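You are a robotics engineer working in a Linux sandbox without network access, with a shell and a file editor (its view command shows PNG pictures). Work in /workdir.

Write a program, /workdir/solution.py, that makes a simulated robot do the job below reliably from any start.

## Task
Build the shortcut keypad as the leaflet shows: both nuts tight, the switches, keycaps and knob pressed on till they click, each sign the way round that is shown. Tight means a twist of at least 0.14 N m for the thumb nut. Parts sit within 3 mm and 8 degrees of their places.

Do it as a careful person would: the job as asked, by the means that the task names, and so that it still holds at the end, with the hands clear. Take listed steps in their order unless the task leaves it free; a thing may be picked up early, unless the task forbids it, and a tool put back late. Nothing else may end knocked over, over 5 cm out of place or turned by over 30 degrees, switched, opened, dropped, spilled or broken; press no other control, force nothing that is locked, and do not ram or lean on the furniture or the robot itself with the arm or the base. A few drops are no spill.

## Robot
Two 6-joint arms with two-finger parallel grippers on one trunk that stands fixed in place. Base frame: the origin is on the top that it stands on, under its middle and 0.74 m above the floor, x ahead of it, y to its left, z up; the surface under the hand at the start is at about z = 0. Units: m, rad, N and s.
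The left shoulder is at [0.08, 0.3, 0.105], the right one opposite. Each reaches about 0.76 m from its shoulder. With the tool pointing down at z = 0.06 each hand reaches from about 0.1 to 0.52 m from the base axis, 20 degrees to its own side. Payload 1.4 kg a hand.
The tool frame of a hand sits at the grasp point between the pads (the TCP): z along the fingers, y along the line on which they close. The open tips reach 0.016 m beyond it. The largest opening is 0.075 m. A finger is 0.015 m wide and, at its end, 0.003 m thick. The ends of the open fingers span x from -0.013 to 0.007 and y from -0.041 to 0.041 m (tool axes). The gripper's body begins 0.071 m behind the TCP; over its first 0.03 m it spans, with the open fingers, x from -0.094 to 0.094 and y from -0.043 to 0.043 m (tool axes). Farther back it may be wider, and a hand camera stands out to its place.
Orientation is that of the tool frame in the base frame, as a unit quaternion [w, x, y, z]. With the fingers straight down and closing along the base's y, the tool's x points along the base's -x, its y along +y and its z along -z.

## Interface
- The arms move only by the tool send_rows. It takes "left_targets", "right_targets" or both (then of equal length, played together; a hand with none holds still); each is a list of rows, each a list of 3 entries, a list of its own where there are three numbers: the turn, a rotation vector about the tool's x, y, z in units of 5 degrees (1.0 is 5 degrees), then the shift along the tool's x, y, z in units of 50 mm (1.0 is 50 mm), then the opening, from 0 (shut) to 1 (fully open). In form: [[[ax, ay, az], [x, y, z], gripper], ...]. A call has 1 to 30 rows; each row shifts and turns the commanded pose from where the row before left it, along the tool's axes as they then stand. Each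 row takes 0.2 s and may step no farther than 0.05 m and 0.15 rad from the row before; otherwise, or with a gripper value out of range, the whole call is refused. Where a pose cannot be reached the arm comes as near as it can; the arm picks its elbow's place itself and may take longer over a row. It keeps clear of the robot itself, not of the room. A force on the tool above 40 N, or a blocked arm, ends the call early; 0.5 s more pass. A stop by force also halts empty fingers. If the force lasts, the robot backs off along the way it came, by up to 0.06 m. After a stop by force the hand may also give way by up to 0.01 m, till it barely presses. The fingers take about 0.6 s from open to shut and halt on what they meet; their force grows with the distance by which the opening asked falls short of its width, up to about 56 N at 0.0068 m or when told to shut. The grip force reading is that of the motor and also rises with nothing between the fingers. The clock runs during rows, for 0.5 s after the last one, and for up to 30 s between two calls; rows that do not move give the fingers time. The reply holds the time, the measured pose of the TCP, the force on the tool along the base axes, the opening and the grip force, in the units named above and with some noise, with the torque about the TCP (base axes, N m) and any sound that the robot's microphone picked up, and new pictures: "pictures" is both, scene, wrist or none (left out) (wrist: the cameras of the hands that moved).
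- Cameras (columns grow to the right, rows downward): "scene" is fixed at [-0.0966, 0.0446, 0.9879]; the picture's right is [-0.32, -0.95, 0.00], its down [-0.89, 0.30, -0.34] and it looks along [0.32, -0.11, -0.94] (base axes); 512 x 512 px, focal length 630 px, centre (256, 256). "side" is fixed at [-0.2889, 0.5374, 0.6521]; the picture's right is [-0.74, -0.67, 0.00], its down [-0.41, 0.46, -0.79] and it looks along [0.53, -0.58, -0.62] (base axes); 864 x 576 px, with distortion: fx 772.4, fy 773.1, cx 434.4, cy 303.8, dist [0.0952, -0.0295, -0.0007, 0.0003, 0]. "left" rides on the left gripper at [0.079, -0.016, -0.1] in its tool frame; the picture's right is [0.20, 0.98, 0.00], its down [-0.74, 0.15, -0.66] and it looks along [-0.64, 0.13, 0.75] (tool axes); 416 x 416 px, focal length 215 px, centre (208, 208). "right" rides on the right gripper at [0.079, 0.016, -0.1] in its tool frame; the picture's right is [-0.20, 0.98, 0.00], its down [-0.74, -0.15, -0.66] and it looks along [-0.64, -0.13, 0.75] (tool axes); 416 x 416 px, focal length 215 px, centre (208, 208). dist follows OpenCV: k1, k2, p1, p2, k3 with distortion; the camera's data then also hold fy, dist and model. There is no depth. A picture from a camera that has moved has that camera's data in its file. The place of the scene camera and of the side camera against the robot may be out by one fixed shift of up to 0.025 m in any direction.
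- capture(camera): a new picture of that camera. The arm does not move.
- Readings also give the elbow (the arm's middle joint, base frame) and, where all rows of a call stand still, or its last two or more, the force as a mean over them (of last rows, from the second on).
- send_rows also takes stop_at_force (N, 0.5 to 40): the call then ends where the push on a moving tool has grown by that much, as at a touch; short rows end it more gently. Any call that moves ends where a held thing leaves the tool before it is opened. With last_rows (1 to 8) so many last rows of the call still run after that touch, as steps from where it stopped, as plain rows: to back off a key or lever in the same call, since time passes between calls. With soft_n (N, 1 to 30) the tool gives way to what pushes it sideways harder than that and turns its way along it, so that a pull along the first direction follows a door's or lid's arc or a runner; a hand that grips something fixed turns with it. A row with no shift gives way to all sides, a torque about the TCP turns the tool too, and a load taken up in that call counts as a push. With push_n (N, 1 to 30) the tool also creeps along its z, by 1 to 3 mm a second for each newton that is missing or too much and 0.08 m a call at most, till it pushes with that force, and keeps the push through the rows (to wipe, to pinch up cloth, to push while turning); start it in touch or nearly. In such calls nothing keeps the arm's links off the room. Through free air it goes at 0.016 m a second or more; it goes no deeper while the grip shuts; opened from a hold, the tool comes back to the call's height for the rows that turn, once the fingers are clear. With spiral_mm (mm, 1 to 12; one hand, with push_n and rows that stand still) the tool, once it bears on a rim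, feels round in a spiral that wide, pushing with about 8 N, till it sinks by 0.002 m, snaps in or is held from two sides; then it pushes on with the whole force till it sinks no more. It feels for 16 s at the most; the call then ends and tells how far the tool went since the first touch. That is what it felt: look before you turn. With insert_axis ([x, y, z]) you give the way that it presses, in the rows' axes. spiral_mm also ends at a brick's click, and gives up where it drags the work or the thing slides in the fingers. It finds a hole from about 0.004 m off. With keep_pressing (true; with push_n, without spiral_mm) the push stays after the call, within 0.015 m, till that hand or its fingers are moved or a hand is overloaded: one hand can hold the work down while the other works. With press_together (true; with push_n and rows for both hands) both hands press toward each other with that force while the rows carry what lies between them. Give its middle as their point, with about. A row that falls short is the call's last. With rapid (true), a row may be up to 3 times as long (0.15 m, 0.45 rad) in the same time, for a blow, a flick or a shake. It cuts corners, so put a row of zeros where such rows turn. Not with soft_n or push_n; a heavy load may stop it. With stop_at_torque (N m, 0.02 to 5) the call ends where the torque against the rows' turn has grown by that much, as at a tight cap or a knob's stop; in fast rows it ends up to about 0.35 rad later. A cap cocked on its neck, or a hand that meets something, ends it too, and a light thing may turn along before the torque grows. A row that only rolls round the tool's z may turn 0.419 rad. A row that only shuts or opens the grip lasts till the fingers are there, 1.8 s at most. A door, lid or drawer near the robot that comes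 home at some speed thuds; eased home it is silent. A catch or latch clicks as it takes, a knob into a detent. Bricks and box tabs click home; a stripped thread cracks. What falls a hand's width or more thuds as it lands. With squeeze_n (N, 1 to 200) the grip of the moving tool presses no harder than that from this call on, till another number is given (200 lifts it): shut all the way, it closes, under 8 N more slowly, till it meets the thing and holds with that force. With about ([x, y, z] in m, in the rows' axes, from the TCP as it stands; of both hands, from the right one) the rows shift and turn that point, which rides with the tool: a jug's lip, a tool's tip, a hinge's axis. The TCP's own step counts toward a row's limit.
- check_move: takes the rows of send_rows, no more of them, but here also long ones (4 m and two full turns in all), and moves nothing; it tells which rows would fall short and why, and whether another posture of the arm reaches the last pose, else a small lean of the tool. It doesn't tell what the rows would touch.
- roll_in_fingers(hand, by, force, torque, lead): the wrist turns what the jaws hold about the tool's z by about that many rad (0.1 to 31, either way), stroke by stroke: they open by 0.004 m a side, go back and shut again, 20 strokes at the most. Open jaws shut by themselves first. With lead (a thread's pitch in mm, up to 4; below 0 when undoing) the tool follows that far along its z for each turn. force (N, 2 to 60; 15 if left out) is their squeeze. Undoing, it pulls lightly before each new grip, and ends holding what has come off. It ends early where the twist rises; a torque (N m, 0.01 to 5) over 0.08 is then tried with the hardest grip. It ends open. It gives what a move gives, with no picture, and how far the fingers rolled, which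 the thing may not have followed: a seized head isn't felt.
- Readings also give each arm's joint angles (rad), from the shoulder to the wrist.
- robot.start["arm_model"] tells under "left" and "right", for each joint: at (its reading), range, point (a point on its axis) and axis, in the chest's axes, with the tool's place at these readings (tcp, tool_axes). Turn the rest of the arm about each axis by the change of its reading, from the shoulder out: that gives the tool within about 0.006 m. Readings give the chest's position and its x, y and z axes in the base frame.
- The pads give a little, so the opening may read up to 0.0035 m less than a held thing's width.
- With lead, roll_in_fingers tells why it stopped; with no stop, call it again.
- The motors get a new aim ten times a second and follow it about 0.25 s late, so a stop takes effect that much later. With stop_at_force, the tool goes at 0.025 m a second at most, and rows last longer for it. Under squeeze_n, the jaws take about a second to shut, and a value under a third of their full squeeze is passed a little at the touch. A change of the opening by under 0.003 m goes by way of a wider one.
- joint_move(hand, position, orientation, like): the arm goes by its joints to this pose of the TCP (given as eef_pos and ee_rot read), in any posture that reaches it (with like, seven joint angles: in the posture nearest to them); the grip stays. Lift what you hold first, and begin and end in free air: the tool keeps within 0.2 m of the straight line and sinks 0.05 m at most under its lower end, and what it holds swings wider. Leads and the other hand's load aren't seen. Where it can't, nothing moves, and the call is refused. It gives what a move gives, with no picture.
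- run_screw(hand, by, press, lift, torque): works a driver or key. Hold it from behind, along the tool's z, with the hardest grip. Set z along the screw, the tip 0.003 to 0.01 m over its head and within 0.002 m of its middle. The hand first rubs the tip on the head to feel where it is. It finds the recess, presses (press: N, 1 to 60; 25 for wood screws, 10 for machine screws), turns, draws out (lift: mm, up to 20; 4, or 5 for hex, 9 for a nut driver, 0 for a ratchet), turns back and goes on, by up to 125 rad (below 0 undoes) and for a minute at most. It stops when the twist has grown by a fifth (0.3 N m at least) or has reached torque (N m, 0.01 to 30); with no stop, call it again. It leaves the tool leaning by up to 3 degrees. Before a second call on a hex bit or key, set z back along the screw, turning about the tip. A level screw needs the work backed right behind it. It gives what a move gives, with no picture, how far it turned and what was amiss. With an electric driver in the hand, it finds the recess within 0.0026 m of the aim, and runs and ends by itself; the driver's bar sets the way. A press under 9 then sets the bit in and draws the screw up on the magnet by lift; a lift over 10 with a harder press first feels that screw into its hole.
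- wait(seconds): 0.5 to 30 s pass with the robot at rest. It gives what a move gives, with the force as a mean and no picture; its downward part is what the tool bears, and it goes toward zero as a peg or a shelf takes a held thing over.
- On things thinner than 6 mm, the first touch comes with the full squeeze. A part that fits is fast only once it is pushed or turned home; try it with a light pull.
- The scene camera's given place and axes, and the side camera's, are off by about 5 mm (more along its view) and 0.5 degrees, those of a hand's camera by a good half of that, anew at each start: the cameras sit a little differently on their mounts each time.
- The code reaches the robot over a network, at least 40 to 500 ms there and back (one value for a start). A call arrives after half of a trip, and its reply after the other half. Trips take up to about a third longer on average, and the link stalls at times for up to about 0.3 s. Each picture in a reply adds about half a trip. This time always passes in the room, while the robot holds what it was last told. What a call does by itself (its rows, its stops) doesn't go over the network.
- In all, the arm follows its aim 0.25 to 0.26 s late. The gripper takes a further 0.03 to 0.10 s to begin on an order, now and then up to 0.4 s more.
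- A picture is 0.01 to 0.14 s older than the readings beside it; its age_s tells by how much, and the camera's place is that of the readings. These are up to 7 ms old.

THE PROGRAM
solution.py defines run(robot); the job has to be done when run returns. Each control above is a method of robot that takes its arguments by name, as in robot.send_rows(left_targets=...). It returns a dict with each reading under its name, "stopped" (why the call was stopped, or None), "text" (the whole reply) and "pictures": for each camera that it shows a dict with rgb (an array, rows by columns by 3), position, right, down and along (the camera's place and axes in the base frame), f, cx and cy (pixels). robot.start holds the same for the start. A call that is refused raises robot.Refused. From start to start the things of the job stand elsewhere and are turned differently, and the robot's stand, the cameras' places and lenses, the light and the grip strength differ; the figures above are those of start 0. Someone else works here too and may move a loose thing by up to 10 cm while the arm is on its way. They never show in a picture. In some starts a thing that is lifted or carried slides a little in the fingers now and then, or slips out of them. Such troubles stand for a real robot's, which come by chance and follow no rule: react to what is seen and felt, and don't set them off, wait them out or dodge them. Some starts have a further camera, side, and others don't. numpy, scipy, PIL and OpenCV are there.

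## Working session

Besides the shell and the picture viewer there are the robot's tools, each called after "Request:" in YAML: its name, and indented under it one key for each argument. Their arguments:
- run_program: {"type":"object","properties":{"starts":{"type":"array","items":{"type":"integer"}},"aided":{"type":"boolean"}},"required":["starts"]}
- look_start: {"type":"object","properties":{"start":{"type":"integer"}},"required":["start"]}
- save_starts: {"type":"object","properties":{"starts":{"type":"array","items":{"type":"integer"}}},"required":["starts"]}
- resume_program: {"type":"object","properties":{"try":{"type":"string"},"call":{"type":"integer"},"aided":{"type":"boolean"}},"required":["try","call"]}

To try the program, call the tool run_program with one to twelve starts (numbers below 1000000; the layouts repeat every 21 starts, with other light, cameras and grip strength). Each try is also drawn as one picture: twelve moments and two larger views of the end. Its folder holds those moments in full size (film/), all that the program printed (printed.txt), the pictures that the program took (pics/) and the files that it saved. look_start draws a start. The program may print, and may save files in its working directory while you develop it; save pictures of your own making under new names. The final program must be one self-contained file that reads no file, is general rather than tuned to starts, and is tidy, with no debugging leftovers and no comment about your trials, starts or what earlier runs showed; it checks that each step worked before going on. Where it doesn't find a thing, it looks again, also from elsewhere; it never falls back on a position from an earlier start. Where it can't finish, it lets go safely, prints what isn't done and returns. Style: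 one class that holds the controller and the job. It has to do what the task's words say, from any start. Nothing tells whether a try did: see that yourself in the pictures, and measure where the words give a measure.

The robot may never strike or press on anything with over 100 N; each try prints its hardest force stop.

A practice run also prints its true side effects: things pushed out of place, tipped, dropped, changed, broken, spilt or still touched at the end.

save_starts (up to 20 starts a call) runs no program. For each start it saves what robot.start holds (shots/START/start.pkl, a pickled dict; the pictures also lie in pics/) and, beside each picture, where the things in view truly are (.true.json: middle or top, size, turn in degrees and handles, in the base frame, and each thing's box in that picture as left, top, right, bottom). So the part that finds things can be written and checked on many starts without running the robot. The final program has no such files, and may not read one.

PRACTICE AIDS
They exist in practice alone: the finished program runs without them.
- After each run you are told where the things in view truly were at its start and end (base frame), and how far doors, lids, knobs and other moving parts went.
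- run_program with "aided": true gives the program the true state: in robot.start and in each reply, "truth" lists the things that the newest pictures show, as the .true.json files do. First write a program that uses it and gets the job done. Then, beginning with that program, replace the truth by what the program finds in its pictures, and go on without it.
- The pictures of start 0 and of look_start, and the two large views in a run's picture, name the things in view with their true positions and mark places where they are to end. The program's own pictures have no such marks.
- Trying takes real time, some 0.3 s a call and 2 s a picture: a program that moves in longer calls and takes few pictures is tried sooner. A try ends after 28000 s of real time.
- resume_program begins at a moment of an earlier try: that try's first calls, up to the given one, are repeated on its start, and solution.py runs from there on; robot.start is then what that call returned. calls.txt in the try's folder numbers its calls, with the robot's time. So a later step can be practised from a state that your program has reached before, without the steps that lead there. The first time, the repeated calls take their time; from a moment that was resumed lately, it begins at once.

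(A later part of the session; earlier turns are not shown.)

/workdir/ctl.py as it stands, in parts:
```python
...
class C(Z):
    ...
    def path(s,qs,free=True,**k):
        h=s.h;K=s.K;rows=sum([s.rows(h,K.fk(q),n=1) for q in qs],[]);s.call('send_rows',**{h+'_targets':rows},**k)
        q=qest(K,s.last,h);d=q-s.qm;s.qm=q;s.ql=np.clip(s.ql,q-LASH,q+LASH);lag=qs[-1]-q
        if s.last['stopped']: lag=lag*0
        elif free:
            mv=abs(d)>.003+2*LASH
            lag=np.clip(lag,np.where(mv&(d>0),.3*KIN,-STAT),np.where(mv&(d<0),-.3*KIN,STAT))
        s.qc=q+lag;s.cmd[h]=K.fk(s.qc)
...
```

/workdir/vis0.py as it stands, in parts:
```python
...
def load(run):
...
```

```bash
cd /workdir && grep -n "the fingers missed" -B62 -A22 solution.py | sed -n 1,150p; head -5 runs/078_start418/calls.txt; ls runs/078_start418/pics | head -5
```

```text
1394-
1395-    def watch_load(self, view, trusted=False, pressed=False):
1396-        """Fits the held part to a picture; it may have slid along the fingers, upward if it was pressed, or swung
1397-        between the pads.  A small shift is taken for the picture's own error, unless that is trusted."""
1398-        arm = view.arm
1399-        thing, across = arm.load, level(yaw=heading(inv(arm.hold)))
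1400-        pose, long = view.tool @ arm.hold @ across, arm.load.kind.long
1401-        shape = (thing.shape.reshape(-1, 4, 3) @ across[:3, :3]).reshape(-1, 12)
1402-        z, roll, pitch = grid(np.arange(-5 if long else 0 if pressed else -3, 6), span(6 * long, 2), span(8 * long, 2))
1403-        pads = level(*(inv(pose) @ view.tool @ level(PAD, 0, TIP - 3 * MM))[:3, 3])
1404-        poses = pose @ pads @ twist(np.c_[0 * z, 0 * z, z * MM, roll * DEG, pitch * DEG, 0 * z]) @ inv(pads)
1405-        spread = [2, 1, 3, 3, 3, 2] if long else [0.5, 0.3, 1, 0.5, 0.7, 0.7]
1406-        fitted = self.search([view], shape, poses, spread)[0]
1407-        change = inv(pose @ pads) @ fitted @ pads
1408-        if norm(change[:3, 3]) < 1.5 * MM and not trusted:
1409-            change = frame(change[:3, :3] if long else np.eye(3), [0, 0, 0])
1410-        thing.pose = pose @ pads @ change @ inv(across @ pads)
1411-        arm.hold = inv(view.tool) @ thing.pose
1412-
1413-    @staticmethod
1414-    def deeper(view, pose, depth):
1415-        """The shift that takes a pose so much farther down along the line of sight."""
1416-        sight = (pose - view.camera)[:3, 3]
1417-        return level(*sight * depth / -sight[2])
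1418-
1419-    # ------------------------------------------------------------------ picking up and putting down
1420-
1421-    def lowest_tip(self, arm, tool):
1422-        return carry(tool, self.hand_points(arm.gap)[:8])[:, 2].min()
1423-
1424-    def look_round(self, arm, joints):
1425-        """Pictures with the wrist turned to two other sides, as far as there is room."""
1426-        tool, views = backed(self.tool(arm, joints), 10 * MM), []
1427-        for roll in wrap(joints[5] + np.array([-2.1, 2.1])).clip(*0.95 * arm.limits[5]):
1428-            turned = tool @ level(yaw=(joints[5] - roll) * arm.side)
1429-            if (self.crowding(carry(turned, self.hand_points(FULL_GAP))) == 0
1430-                    and self.in_reach(arm, turned, {}, MM)):
1431-                views.append(self.travel(arm, self.above(arm, turned)[0], look=True))
1432-        return views
1433-
1434-    def pick(self, thing, plan):
1435-        """Looks at a part from close by and grips it.  Gives False if it has to be planned anew."""
1436-        arm, kind, planned = plan.arm, thing.kind, thing.pose
1437-        breadth = kind.width * (abs(plan.grasp[:2, 1]).sum() if kind.turns and not kind.long else 1)
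1438-        arm.opening = (breadth + OPENING) / FULL_GAP
1439-        hover = self.above(arm, backed(planned @ plan.grasp, HOVER))[0]
1440-        sides = self.look_round(arm, hover) if thing.vague else []
1441-        view = self.travel(arm, hover, look=True)
1442-        if thing.vague and not self.tell_form(thing, [*sides, view]) or not self.confirm(thing, view):
1443-            thing.tried.append(planned @ plan.grasp)
1444-            self.locate(thing)
1445-            return False
1446-        turned = untwist(inv(planned) @ thing.pose)[3:] / [5, 5, 20]
1447-        if thing.kind is not kind or abs(turned).max() > DEG:
1448-            return False
1449-        thing.tried.append(thing.pose @ plan.grasp)
1450-        if not self.in_reach(arm, thing.pose @ plan.grasp, {}, 0.6 * plan.margin):
1451-            return False
1452-        self.straddle(thing, plan, view)
1453-        self.centre(thing, plan)
1454-        self.grip(arm, 0, squeeze_n=FIRM)
1455-        if not kind.width - 3.5 * MM < arm.gap < (kind.width if plan.final else breadth) + 1.5 * MM:
1456:            raise Mishap('the fingers missed the %s' % thing.name)
1457-        arm.load, arm.hold = thing, self.settled(inv(self.tool(arm)) @ thing.pose, plan.hold, kind)
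1458-        thing.origin, thing.tried = thing.pose, []
1459-        self.move(arm, backed(self.tool(arm), HOVER), pace=0.5)
1460-        return True
1461-
1462-    def straddle(self, thing, plan, view):
1463-        """Brings the open fingers down beside a part, and feels how deep it lies."""
1464-        arm, kind, grasp = plan.arm, thing.kind, thing.pose @ plan.grasp
1465-        clear = backed(grasp, min(kind.top - self.lowest_tip(arm, plan.grasp) + 6 * MM, 18 * MM))
1466-        self.move(arm, clear)
1467-        self.trim(arm, clear, 2 * MM, 4 * MM)
1468-        self.move(arm, backed(grasp, 3 * MM), pace=0.3)
1469-        if kind is not PLATE:
1470-            floor = thing.pose @ level(kind.handle, 0, kind.floor)
1471-            for depth in np.arange(0, 13, 3) * MM:
1472-                self.press(arm, level(z=floor[2, 3] - depth - self.lowest_tip(arm, grasp)) @ grasp, 4, pace=0.09)
1473-                push = self.push(arm)
1474-                if push > TOUCH or self.fell_short():
1475-                    break
1476-            sunk = floor[2, 3] - self.lowest_tip(arm, self.tool(arm)) - GIVE * push
1477-            if abs(sunk) > 9 * MM or push < 2.5:
1478-                raise Mishap('the fingers do not come down beside the %s' % thing.name)
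1 1.0 s send_rows
2 3.5 s send_rows
3 4.6 s send_rows
4 7.1 s send_rows
5 10.6 s send_rows
000_left.json
000_left.png
000_right.json
000_right.png
000_scene.json
```

View /workdir/runs/078_start418/film.png

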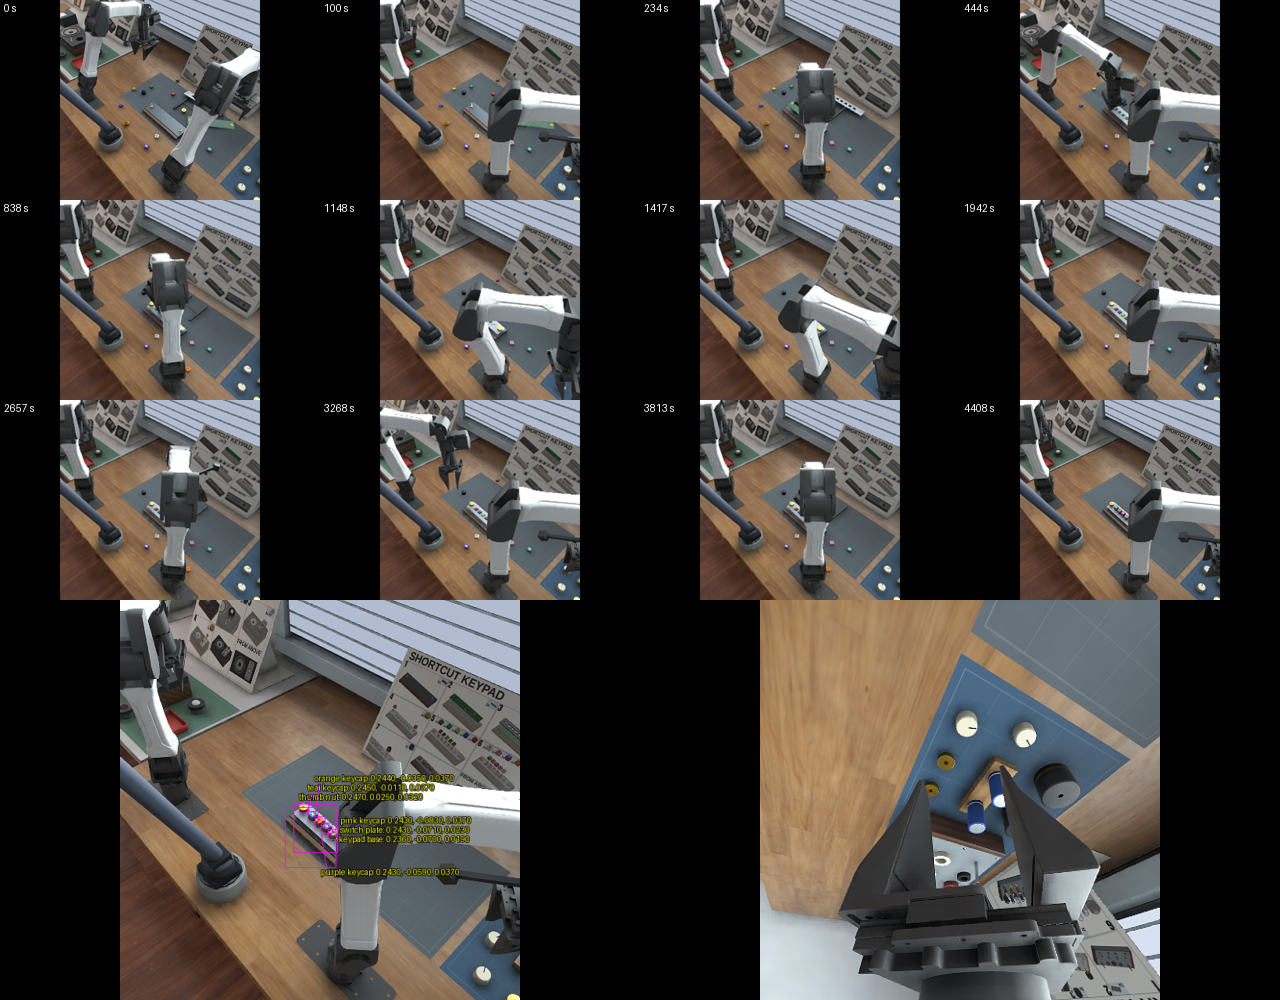

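```bash
cd /workdir && python - <<'E'
import glob,cv2,numpy as np,os,json
fs=sorted(glob.glob('runs/078_start418/pics/*.png'),key=lambda f:int(os.path.basename(f).split('_')[0]))
print(len(fs),fs[-1])
print(open(fs[100].replace('.png','.json')).read()[:600])
sel=fs[180:560:8]
ims=[]
for f in sel:
    im=cv2.resize(cv2.imread(f),(208,208)); cv2.putText(im,os.path.basename(f)[:-4],(2,14),0,0.5,(0,255,255),1); ims.append(im)
while len(ims)%8: ims.append(ims[0]*0)
cv2.imwrite('view/b418.png',np.vstack([np.hstack(ims[i:i+8]) for i in range(0,len(ims),8)]))
E
```

```text
873 runs/078_start418/pics/3013_right.png
{"position": [0.3196, 0.3272, 0.2099], "right": [-0.2058, 0.9787, -0.0022], "down": [0.7492, 0.1589, 0.643], "along": [0.6295, 0.1307, -0.7659], "f": 215.2, "cx": 208.0, "cy": 208.0, "age_s": 0.046}
```

View /workdir/view/b418.png

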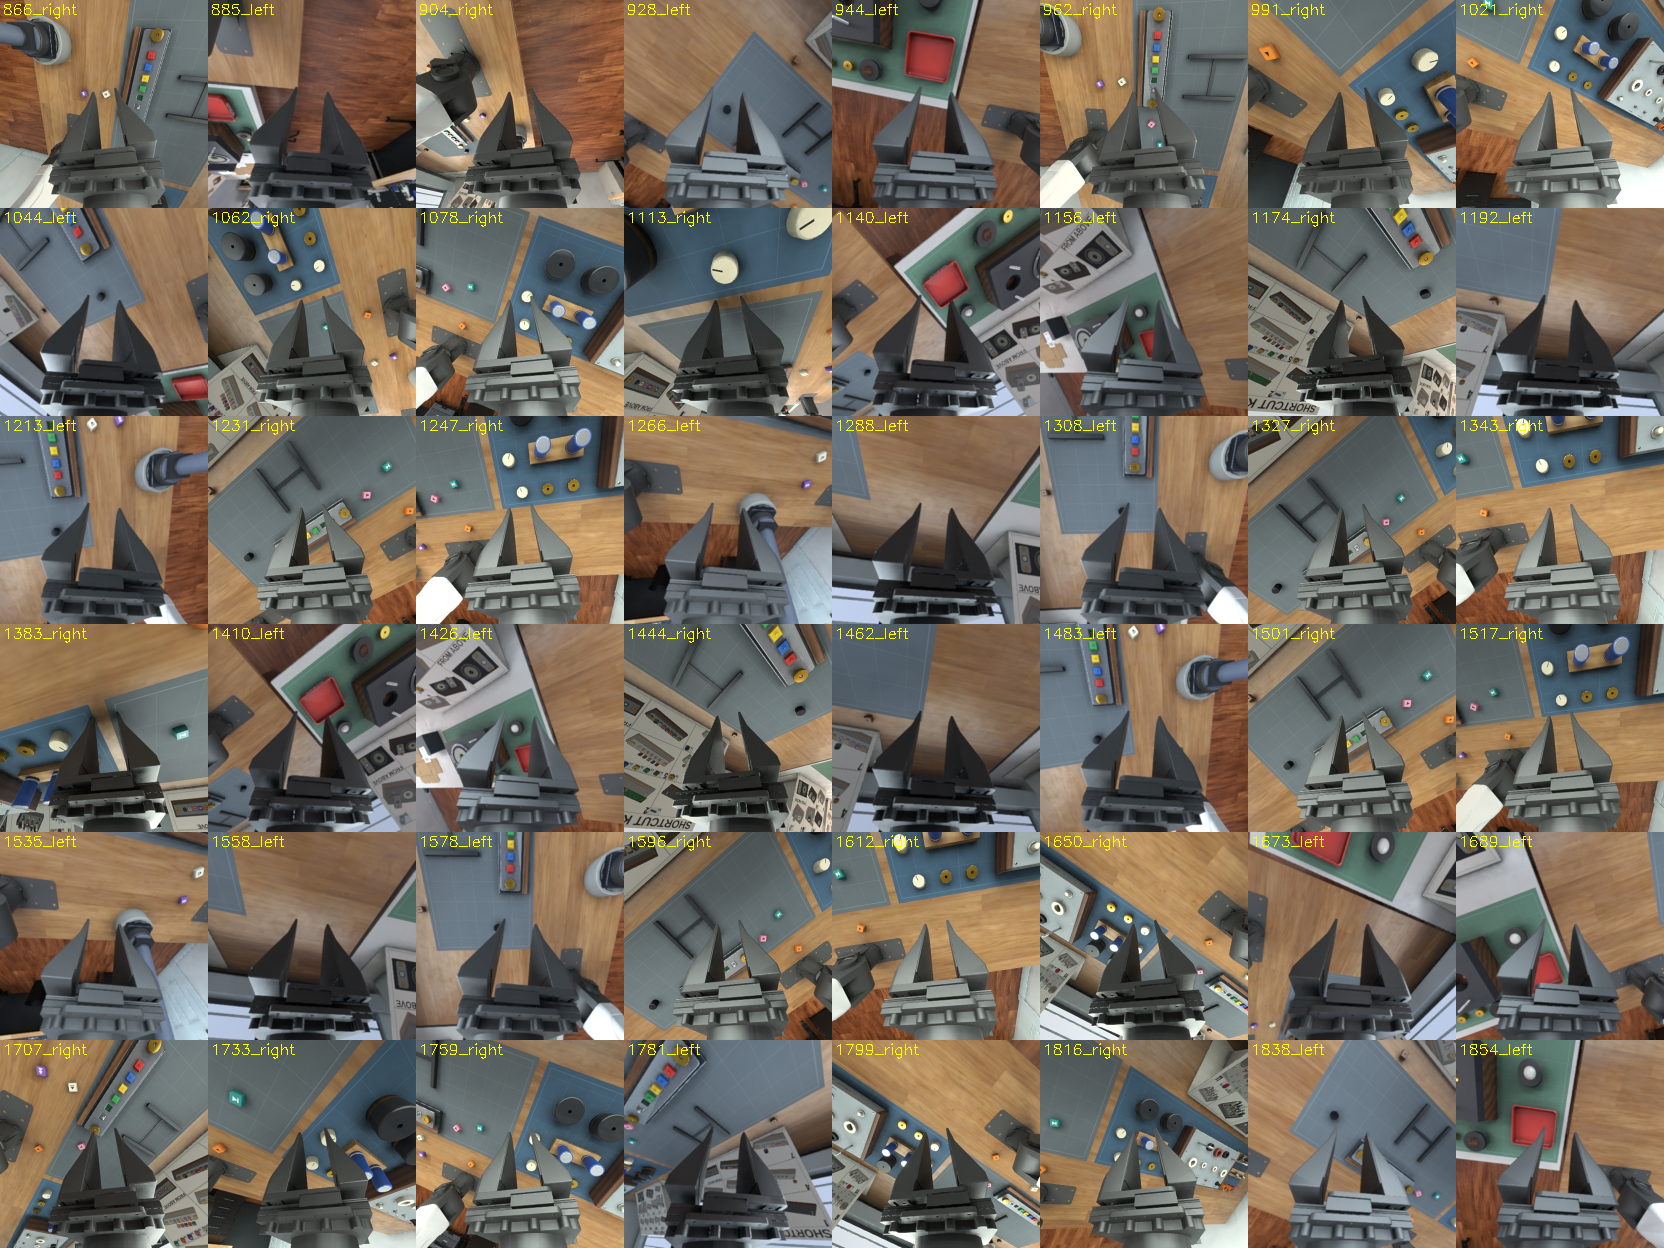

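```bash
cd /workdir && python - <<'E'
import glob,cv2,numpy as np,os,json
fs=sorted(glob.glob('runs/078_start418/pics/*.png'),key=lambda f:int(os.path.basename(f).split('_')[0]))
rows=[]
for f in fs:
    n=int(os.path.basename(f).split('_')[0])
    if 780<n<2300 and 'scene' not in f and 'side' not in f:
        j=json.load(open(f.replace('.png','.json')))
        rows.append((n,f,j['position']))
low=[r for r in rows if r[2][2]<0.135]
groups=[]
for r in low:
    if groups and r[0]-groups[-1][-1][0]<10: groups[-1].append(r)
    else: groups.append([r])
ims=[]
for g in groups:
    n,f,p=g[-1]; print(n,os.path.basename(f),p,len(g))
    im=cv2.resize(cv2.imread(f),(312,312)); cv2.putText(im,os.path.basename(f)[:-4],(2,14),0,0.5,(0,255,255),1); ims.append(im)
while len(ims)%5: ims.append(ims[0]*0)
cv2.imwrite('view/c418.png',np.vstack([np.hstack(ims[i:i+5]) for i in range(0,len(ims),5)]))
E
grep -n "    def " solution.py
```

```text
1007 1007_right.png [0.1215, -0.3948, 0.1126] 1
1113 1113_right.png [0.2778, -0.5024, 0.1241] 2
1370 1370_right.png [0.0443, -0.4427, 0.0819] 1
1383 1383_right.png [0.1214, -0.3923, 0.112] 1
1645 1645_right.png [0.0663, -0.4695, 0.0577] 2
1747 1747_right.png [0.2778, -0.5009, 0.1247] 2
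2006 2006_right.png [0.1112, -0.3995, 0.1177] 1
2109 2109_right.png [0.2782, -0.5006, 0.1254] 2
87:    def __init__(self, **values):
352:    def __init__(self, robot):
363:    def forget_parts(self):
375:    def make_arm(self, name, side):
395:    def chain(arm, joints):
404:    def jacobian(self, arm, joints, offset=np.eye(4)):
409:    def tool(self, arm, joints=None, errors=None):
422:    def solve(self, arm, goal, margin=0.03):
442:    def within(arm, joints):
447:    def read_joints(self, arm):
458:    def steps(self, arm, path):
463:    def command(self, control, arm, path, **options):
477:    def send(self, arm, path, free=True, look=False, **options):
500:    def push(self, arm):
503:    def fell_short(self):
506:    def lag(self, arm, path, motor, free):
522:    def route(self, arm, stops, pace=1.0):
531:    def glide(self, arm, joints, pace=1.0, **options):
534:    def move(self, arm, pose, **options):
537:    def above(self, arm, pose, rise=0.0):
551:    def grip(self, arm, gap, **options):
555:    def landing(self, arm, offset, height, joints=None):
562:    def hover(self, arm, offset, goal, rise, **options):
567:    def trim(self, arm, goal, tolerance, band, offset=np.eye(4), rise=0.0, lever=0.0):
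591:    def sink(self, arm, offset, height, force=0.0):
601:    def descend(self, arm, offset, height, past):
613:    def press(self, arm, pose, force, pace=0.12, aside=(0, 0), **options):
621:    def make_view(self, arm):
627:    def place_view(self, view):
640:    def project(view, points):
644:    def cover(self, view, points):
649:    def flatten(view, plane, size, pixel):
664:    def find_edges(self, view, points, tangents, reach):
681:    def visible(self, view, shape, poses):
689:    def score(self, views, shape, poses, blur=1.0):
704:    def search(self, views, shape, poses, spread, blur=1.0):
712:    def track(self, views, shape, pose, spread, reaches):
743:    def calibrate_mount(self, arm):
759:    def match_features(self):
785:    def calibrate_arms(self):
821:    def calibrate(self):
828:    def survey(self):
847:    def feel_table(self):
862:    def chart(self, views, middle, half, pixel, floor=0.0):
882:    def peaks(response, chart, count):
889:    def spot_small(self, thing, chart):
895:    def spot_long(self, thing, chart):
913:    def under(places, thing):
917:    def taken(self, places, sought, floor=0.0):
927:    def best_views(self, views, point, count):
932:    def around(pose, reach, yaws):
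937:    def examine_small(self, thing, views, rough, closed=1.0):
951:    def tell_form(self, thing, views):
970:    def examine_long(self, thing, views, rough):
987:    def coloured(self, thing, kind, views, pose):
995:    def find(self, thing, views, chart):
1007:    def find_on_keypad(self, thing, views, pixel):
1017:    def adopt(thing, fits):
1023:    def assign(self, things, options):
1033:    def find_parts(self):
1048:    def find_robot(self):
1059:    def find_neighbours(self, chart):
1071:    def rounds(self, thing):
1087:    def locate(self, thing):
1101:    def confirm(self, thing, view):
1115:    def hand_points(gap):
1124:    def outside(past):
1128:    def crowding(self, points, ignored=None, margin=6 * MM):
1145:    def allowed(self, arm, path):
1150:    def hub(joints, tucked=False):
1156:    def approach(self, arm, path):
1162:    def make_way(self, arm):
1167:    def way(self, arm, start, end):
1182:    def travel(self, arm, joints, **options):
1199:    def grasps(self, kind):
1223:    def effort(self, arm, thing, tools, opening):
1237:    def targets(self, thing):
1247:    def free_spots(self, thing, near=(0.28, 0)):
1258:    def easiest(self, arm, thing, spots, hold):
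1265:    def plan(self, thing):
1289:        def staged():
1311:    def in_reach(self, arm, tool, verdicts, margin):
1326:    def keypad_shape(self, eye, floor, pivot=np.eye(4)):
1345:    def place_keypad(self, pose):
1350:    def ground_keypad(self):
1354:    def watch_keypad(self, view, reach=0, depth=0.2):
1369:    def visit_keypad(self, arm, tool, depth=0.2):
1383:    def measure_studs(self, arm, tool):
1395:    def watch_load(self, view, trusted=False, pressed=False):
1414:    def deeper(view, pose, depth):
1421:    def lowest_tip(self, arm, tool):
1424:    def look_round(self, arm, joints):
1434:    def pick(self, thing, plan):
1462:    def straddle(self, thing, plan, view):
1482:    def centre(self, thing, plan):
1502:    def settled(found, planned, kind):
1508:    def release(self, arm, room=10 * MM):
1513:    def withdraw(self, arm):
1516:    def set_down(self, thing, goal, arm):
1528:    def put_aside(self, arm):
1534:    def let_fall(self, arm):
1541:    def touch(self, arm, spot, gap=0.0, doubt=7 * MM):
1558:    def feel_keypad(self, thing, arm, yaw):
1569:    def held(self, arm):
1573:    def bear(self, arm, pose, force, aside=(0, 0), **options):
1578:    def align(self, arm, pose):
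1588:    def slide_in(self, arm, aim, way):
1602:    def slip_on(self, arm, aim):
1618:    def thread(self, arm, yaw):
1623:        def lower(height, force):
1638:    def register(self, arm):
1648:    def likeliest(misses, sight, bias):
1658:    def ease_grip(self, arm):
1662:    def mount(self, thing, slot, arm):
1691:    def press_home(self, thing):
1712:    def unlatched(self):
1716:    def make_fast(self):
1736:    def grip_cap(self, cap):
1750:    def take_off(self, cap):
1767:    def stroke_poses(self, nut, height, yaws):
1770:    def stroke_range(self, nut):
1787:    def sweep(self, arm, nut, height, yaws, **options):
1793:    def turn_to(self, arm, nut, height, yaws, yaw, **options):
1800:    def stroke_angle(self, arm, yaws):
1803:    def draw_tight(self, arm, nut, yaws):
1816:    def reach_round(self, nut):
1829:    def tighten(self, nut):
1849:    def loosen(self, nut):
1871:    def bring(self, thing):
1888:    def recover(self, thing):
1901:    def fit(self, thing):
1913:    def build(self):
1931:    def stand_clear(self):
1942:    def work(self):
```

View /workdir/view/c418.png

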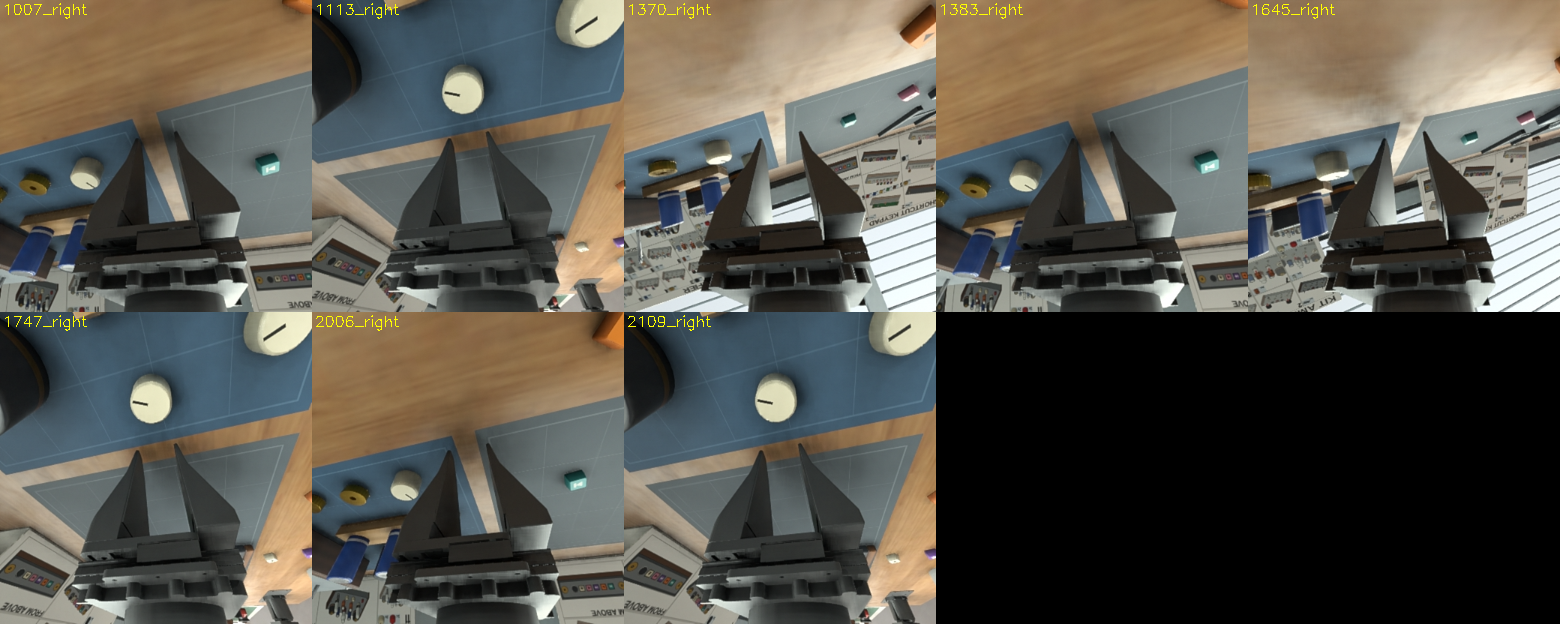

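```bash
cd /workdir && sed -n 208,340p solution.py
```

```text
    return [drawn(np.c_[figure[:, ::-1] if upright else figure, [10.2] * len(figure)], 1.2) for figure in figures]


def part(name, kind, *colours, x=0.0, marks=()):
    """A part, with x as its place along the keypad.  Its frame lies in the middle of its underside."""
    forms = [Record(kind=kind, shape=np.vstack([*kind.edges, *marks])),
             *(Record(kind=lying, shape=np.vstack(lying.edges)) for lying in kind.tumbled)]
    return Record(name=name, colours=np.array(colours), x=x * MM, forms=forms, **vars(forms[0]),
                  pose=None, origin=None, slot=None, done=False, upset=False, vague=False, turned=0.0, tried=[])


def likeness(colours, wanted):
    """How like one of the wanted colours these are, from 0 to 1.  Light changes much but the hue, and that too
    where it overexposes the picture."""
    colours, best = np.float32(colours).clip(0), np.inf
    hues = np.complex64(np.exp(2j * np.pi / 3 * np.arange(3)))
    chroma, shade = colours @ hues, np.log(colours.mean(-1) + 20)
    for colour, gain in itertools.product(wanted, (1, 1.3, 1.65)):
        exposed = np.minimum(gain * colour, 255)
        own = exposed @ hues
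        change = (chroma - own) * np.exp(-1j * np.angle(own))
        best = np.minimum(best, (change.real / (20 + 0.6 * abs(own))) ** 2 + (change.imag / (18 + 0.12 * abs(own))) ** 2
                          + ((shade - np.log(exposed.mean() + 20)) / 0.85) ** 2 + (np.log(gain) / 0.8) ** 2)
    return 1 / (1 + best ** 2)


def kind(size, turns, edges, patch=None, force=3, dip=0.0, upright=True, **lengths):
    """What parts of a kind share.  So many turns leave it the same, and its patch has the part's colour.

    handle, width: where along it the fingers hold it, and how far apart.
    floor, tips: how far above its underside the fingers come down beside it, and where they grip.
    entry, seat: the height of its underside where it first meets the keypad, and where it ends.
    lead, dip: where along it that first meeting is, and by what angle that end is lowered for it.
    lever: how far from there a wrong turn matters.
    room: how far the fingers open to leave it there.
    """
    low, high = np.array(size).T * MM
    patch = np.array(patch or size).T * MM
    lengths = dict.fromkeys(['handle', 'floor', 'entry', 'seat', 'lead', 'lever'], 0) | lengths
    return Record(middle=(low + high) / 2, half=(high - low) / 2, top=high[2], turns=turns, edges=edges,
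                  patch=Record(middle=patch.mean(0), half=(patch[1] - patch[0]) / 2), long=high[0] > 0.1,
                  force=force, dip=dip, upright=upright, tumbled=[], yaws=np.arange(0, 360 / (turns or 360), 15),
                  **{name: length * MM for name, length in lengths.items()})


def tumbled(upright, angle, *edges):
    """The kind that a part belongs to when it has rolled over by so many degrees, with its top toward x."""
    shape = np.vstack(edges).reshape(-1, 4, 3)
    flat = abs(shape[:, 2:, 2]).min(1) == 1
    shape = shape @ turn([0, angle * DEG, 0]).T
    shape[flat, 3] = [0, 0, -1]
    low, high = shape[:, 0].min(0), shape[:, 0].max(0)
    shape[:, 0] -= [(low[0] + high[0]) / 2, 0, low[2]]
    turns = 1 if angle < 180 else upright.turns and 4
    return kind(block(*(high - low) / MM), turns, [shape.reshape(-1, 12)], upright=False,
                width=upright.width / MM, tips=1.5)


def block(length, width, height):
    return [(-length / 2, length / 2), (-width / 2, width / 2), (0, height)]


SLOTS = [-60, -36, -12, 12, 36, 60]
STUDS = [-95, 95]
BASE = kind([(-113, 113), (-45, 29), (0, 12)], 1,
            [solid(oblong(222, 72, 3, y=-8), oblong(224.7, 74, 12.7, y=-8), step=6),
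             drawn(np.array([[-112, -31, 13.2], [112, -31, 13.2]]), 12),
             *(solid(circle(13, 14.5, x, 16), circle(13, 18, x, 16), step=2) for x in STUDS),
             *(solid(circle(5.2, 19, x, 12), circle(5.2, 36.2, x, 12)) for x in STUDS)],
            patch=[(-113, 113), (-44, -31), (0, 12)])
BOARD = kind(block(210, 44, 2), 1,
             [solid(oblong(209.8, 43.8, 0), oblong(209.8, 43.8, 2), step=5),
              *(drawn(oblong(4.5, 2.8, 2, x, 13), 2.5) for x in SLOTS),
              *(drawn(oblong(2.8, 2.8, 2, x)) for x in SLOTS[:5]),
              solid(oblong(11.3, 11.3, 2, SLOTS[5]), oblong(11.3, 11.3, 8.8, SLOTS[5]), step=2),
              solid(circle(6, 9, SLOTS[5], 12), circle(6, 18, SLOTS[5], 12), step=2),
              *(drawn(circle(13, 3.5, x, 16), 4) for x in STUDS)],
             handle=SLOTS[5], width=11.3, tips=3, floor=2, entry=37, seat=18, force=5,
             lead=STUDS[1], dip=1.5 * DEG, lever=50, room=4)
PLATE = kind(block(214, 48, 4), 2,
             [drawn(oblong(214, 48, 4, corner=2), 5),
              *(drawn(oblong(14.2, 14.2, 4, x), 4) for x in SLOTS),
              *(drawn(circle(5.8, 4, x, 8), 4) for x in STUDS)],
             width=48, tips=-4, entry=37, seat=21, force=6, lever=107, room=10)
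NUT = kind(block(21, 21, 13), 0,
           [solid(circle(21.5, 3.3), circle(21.5, 12.8), step=3), drawn(circle(5.4, 12.8, 0, 8), 4)],
           width=21.5, tips=4, entry=37, seat=29.7, room=10)
SWITCH = kind(block(15, 15, 16), 4,
              [solid(oblong(13.4, 13.4), oblong(15.8, 15.8, 8.5), oblong(12.3, 12.3, 12), step=2)],
              width=15.5, tips=6.2, entry=25, seat=19.7, force=11, lever=7.5, room=22)
CAP = kind(block(17.5, 17.5, 11), 1,
           [solid(oblong(18.5, 18.5, corner=1), oblong(15.5, 15.5, 10, corner=1), step=2)],
           width=18, tips=3, entry=35.3, seat=31.5, force=4, lever=9, room=22)
KNOB = kind(block(21, 21, 17), 0, [solid(circle(21.2), circle(21, 15.8), step=3)],
            width=21, tips=5, entry=36, seat=26, force=12, room=22)
HUB = [solid(circle(12, 0.3, count=16), circle(12, 3.5, count=16), step=3), drawn(circle(5.4, count=8), 4, -1)]
NUT.tumbled = [tumbled(NUT, angle, *NUT.edges, *HUB) for angle in (90, 180)]
HOUSINGS = [solid(oblong(13.6, 13.6), oblong(13.6, 13.6, 5.3), step=3.5),
            solid(oblong(15.6, 15.6, 5.3), oblong(15.2, 15.2, 9), oblong(12.3, 12.3, 12), step=3),
            solid(oblong(3.4, 3.4, 12.5), oblong(3.4, 3.4, 15.4), step=3.5)]
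SWITCH.tumbled = [tumbled(SWITCH, angle, *HOUSINGS) for angle in (78, 90, 122)]
SOCKET = [solid(oblong(18.2, 18.2, corner=1), oblong(15.3, 15.3, 10, corner=1)), drawn(oblong(4.6, 4.6), facing=-1)]
CAP.tumbled = [tumbled(CAP, angle, *SOCKET) for angle in (100, 180)]
KNOB.tumbled = [tumbled(KNOB, angle, *KNOB.edges, drawn(circle(6.4, count=12), 3, -1)) for angle in (90, 180)]
MAST = solid(circle(100, 0, count=32), circle(100, 42, count=32), step=5)


def leaflet():
    """The parts in the order in which they are put together.  The middle switch is the first of the switches,
    as it sets the plate right for the others."""
    brass = (122, 102, 33), (230, 200, 105)
    return [part('base', BASE, (160, 118, 88)),
            part('board', BOARD, (66, 136, 86)),
            part('plate', PLATE, (190, 198, 205)),
            part('first nut', NUT, *brass, x=STUDS[0]),
            part('second nut', NUT, *brass, x=STUDS[1]),
            part('yellow switch', SWITCH, (218, 196, 58), x=SLOTS[2]),
            part('blue switch', SWITCH, (52, 101, 180), x=SLOTS[1]),
            part('red switch', SWITCH, (173, 57, 52), x=SLOTS[0]),
            part('green switch', SWITCH, (55, 126, 70), x=SLOTS[3]),
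            part('brown switch', SWITCH, (115, 83, 61), x=SLOTS[4]),
            part('teal keycap', CAP, (70, 156, 155), x=SLOTS[0],
                 marks=sign([(-4.2, 3.7), (-2.2, 3.7)], [(-2.6, 0), (3.9, 3.9)])),
            part('orange keycap', CAP, (233, 141, 60), x=SLOTS[1], marks=sign([(-2.5, 3.4), (3.9, 0)])),
            part('purple keycap', CAP, (135, 105, 186), x=SLOTS[2],
                 marks=sign([(-5.1, 3.8), (0.2, 0)], [(-0.4, 3.8), (5.2, 0)])),
            part('pink keycap', CAP, (236, 164, 194), x=SLOTS[3],
                 marks=sign([(-3.8, 1.5), (-1.2, 1.5), (2.8, 4.2)])),
            part('cream keycap', CAP, (210, 210, 196), x=SLOTS[4],
                 marks=sign([(-3.7, 4.2), (-2.3, 4.2)], [(-0.6, 4.1), (4.2, 0)], upright=True)),
            part('knob', KNOB, (34, 36, 40), x=SLOTS[5])]
```

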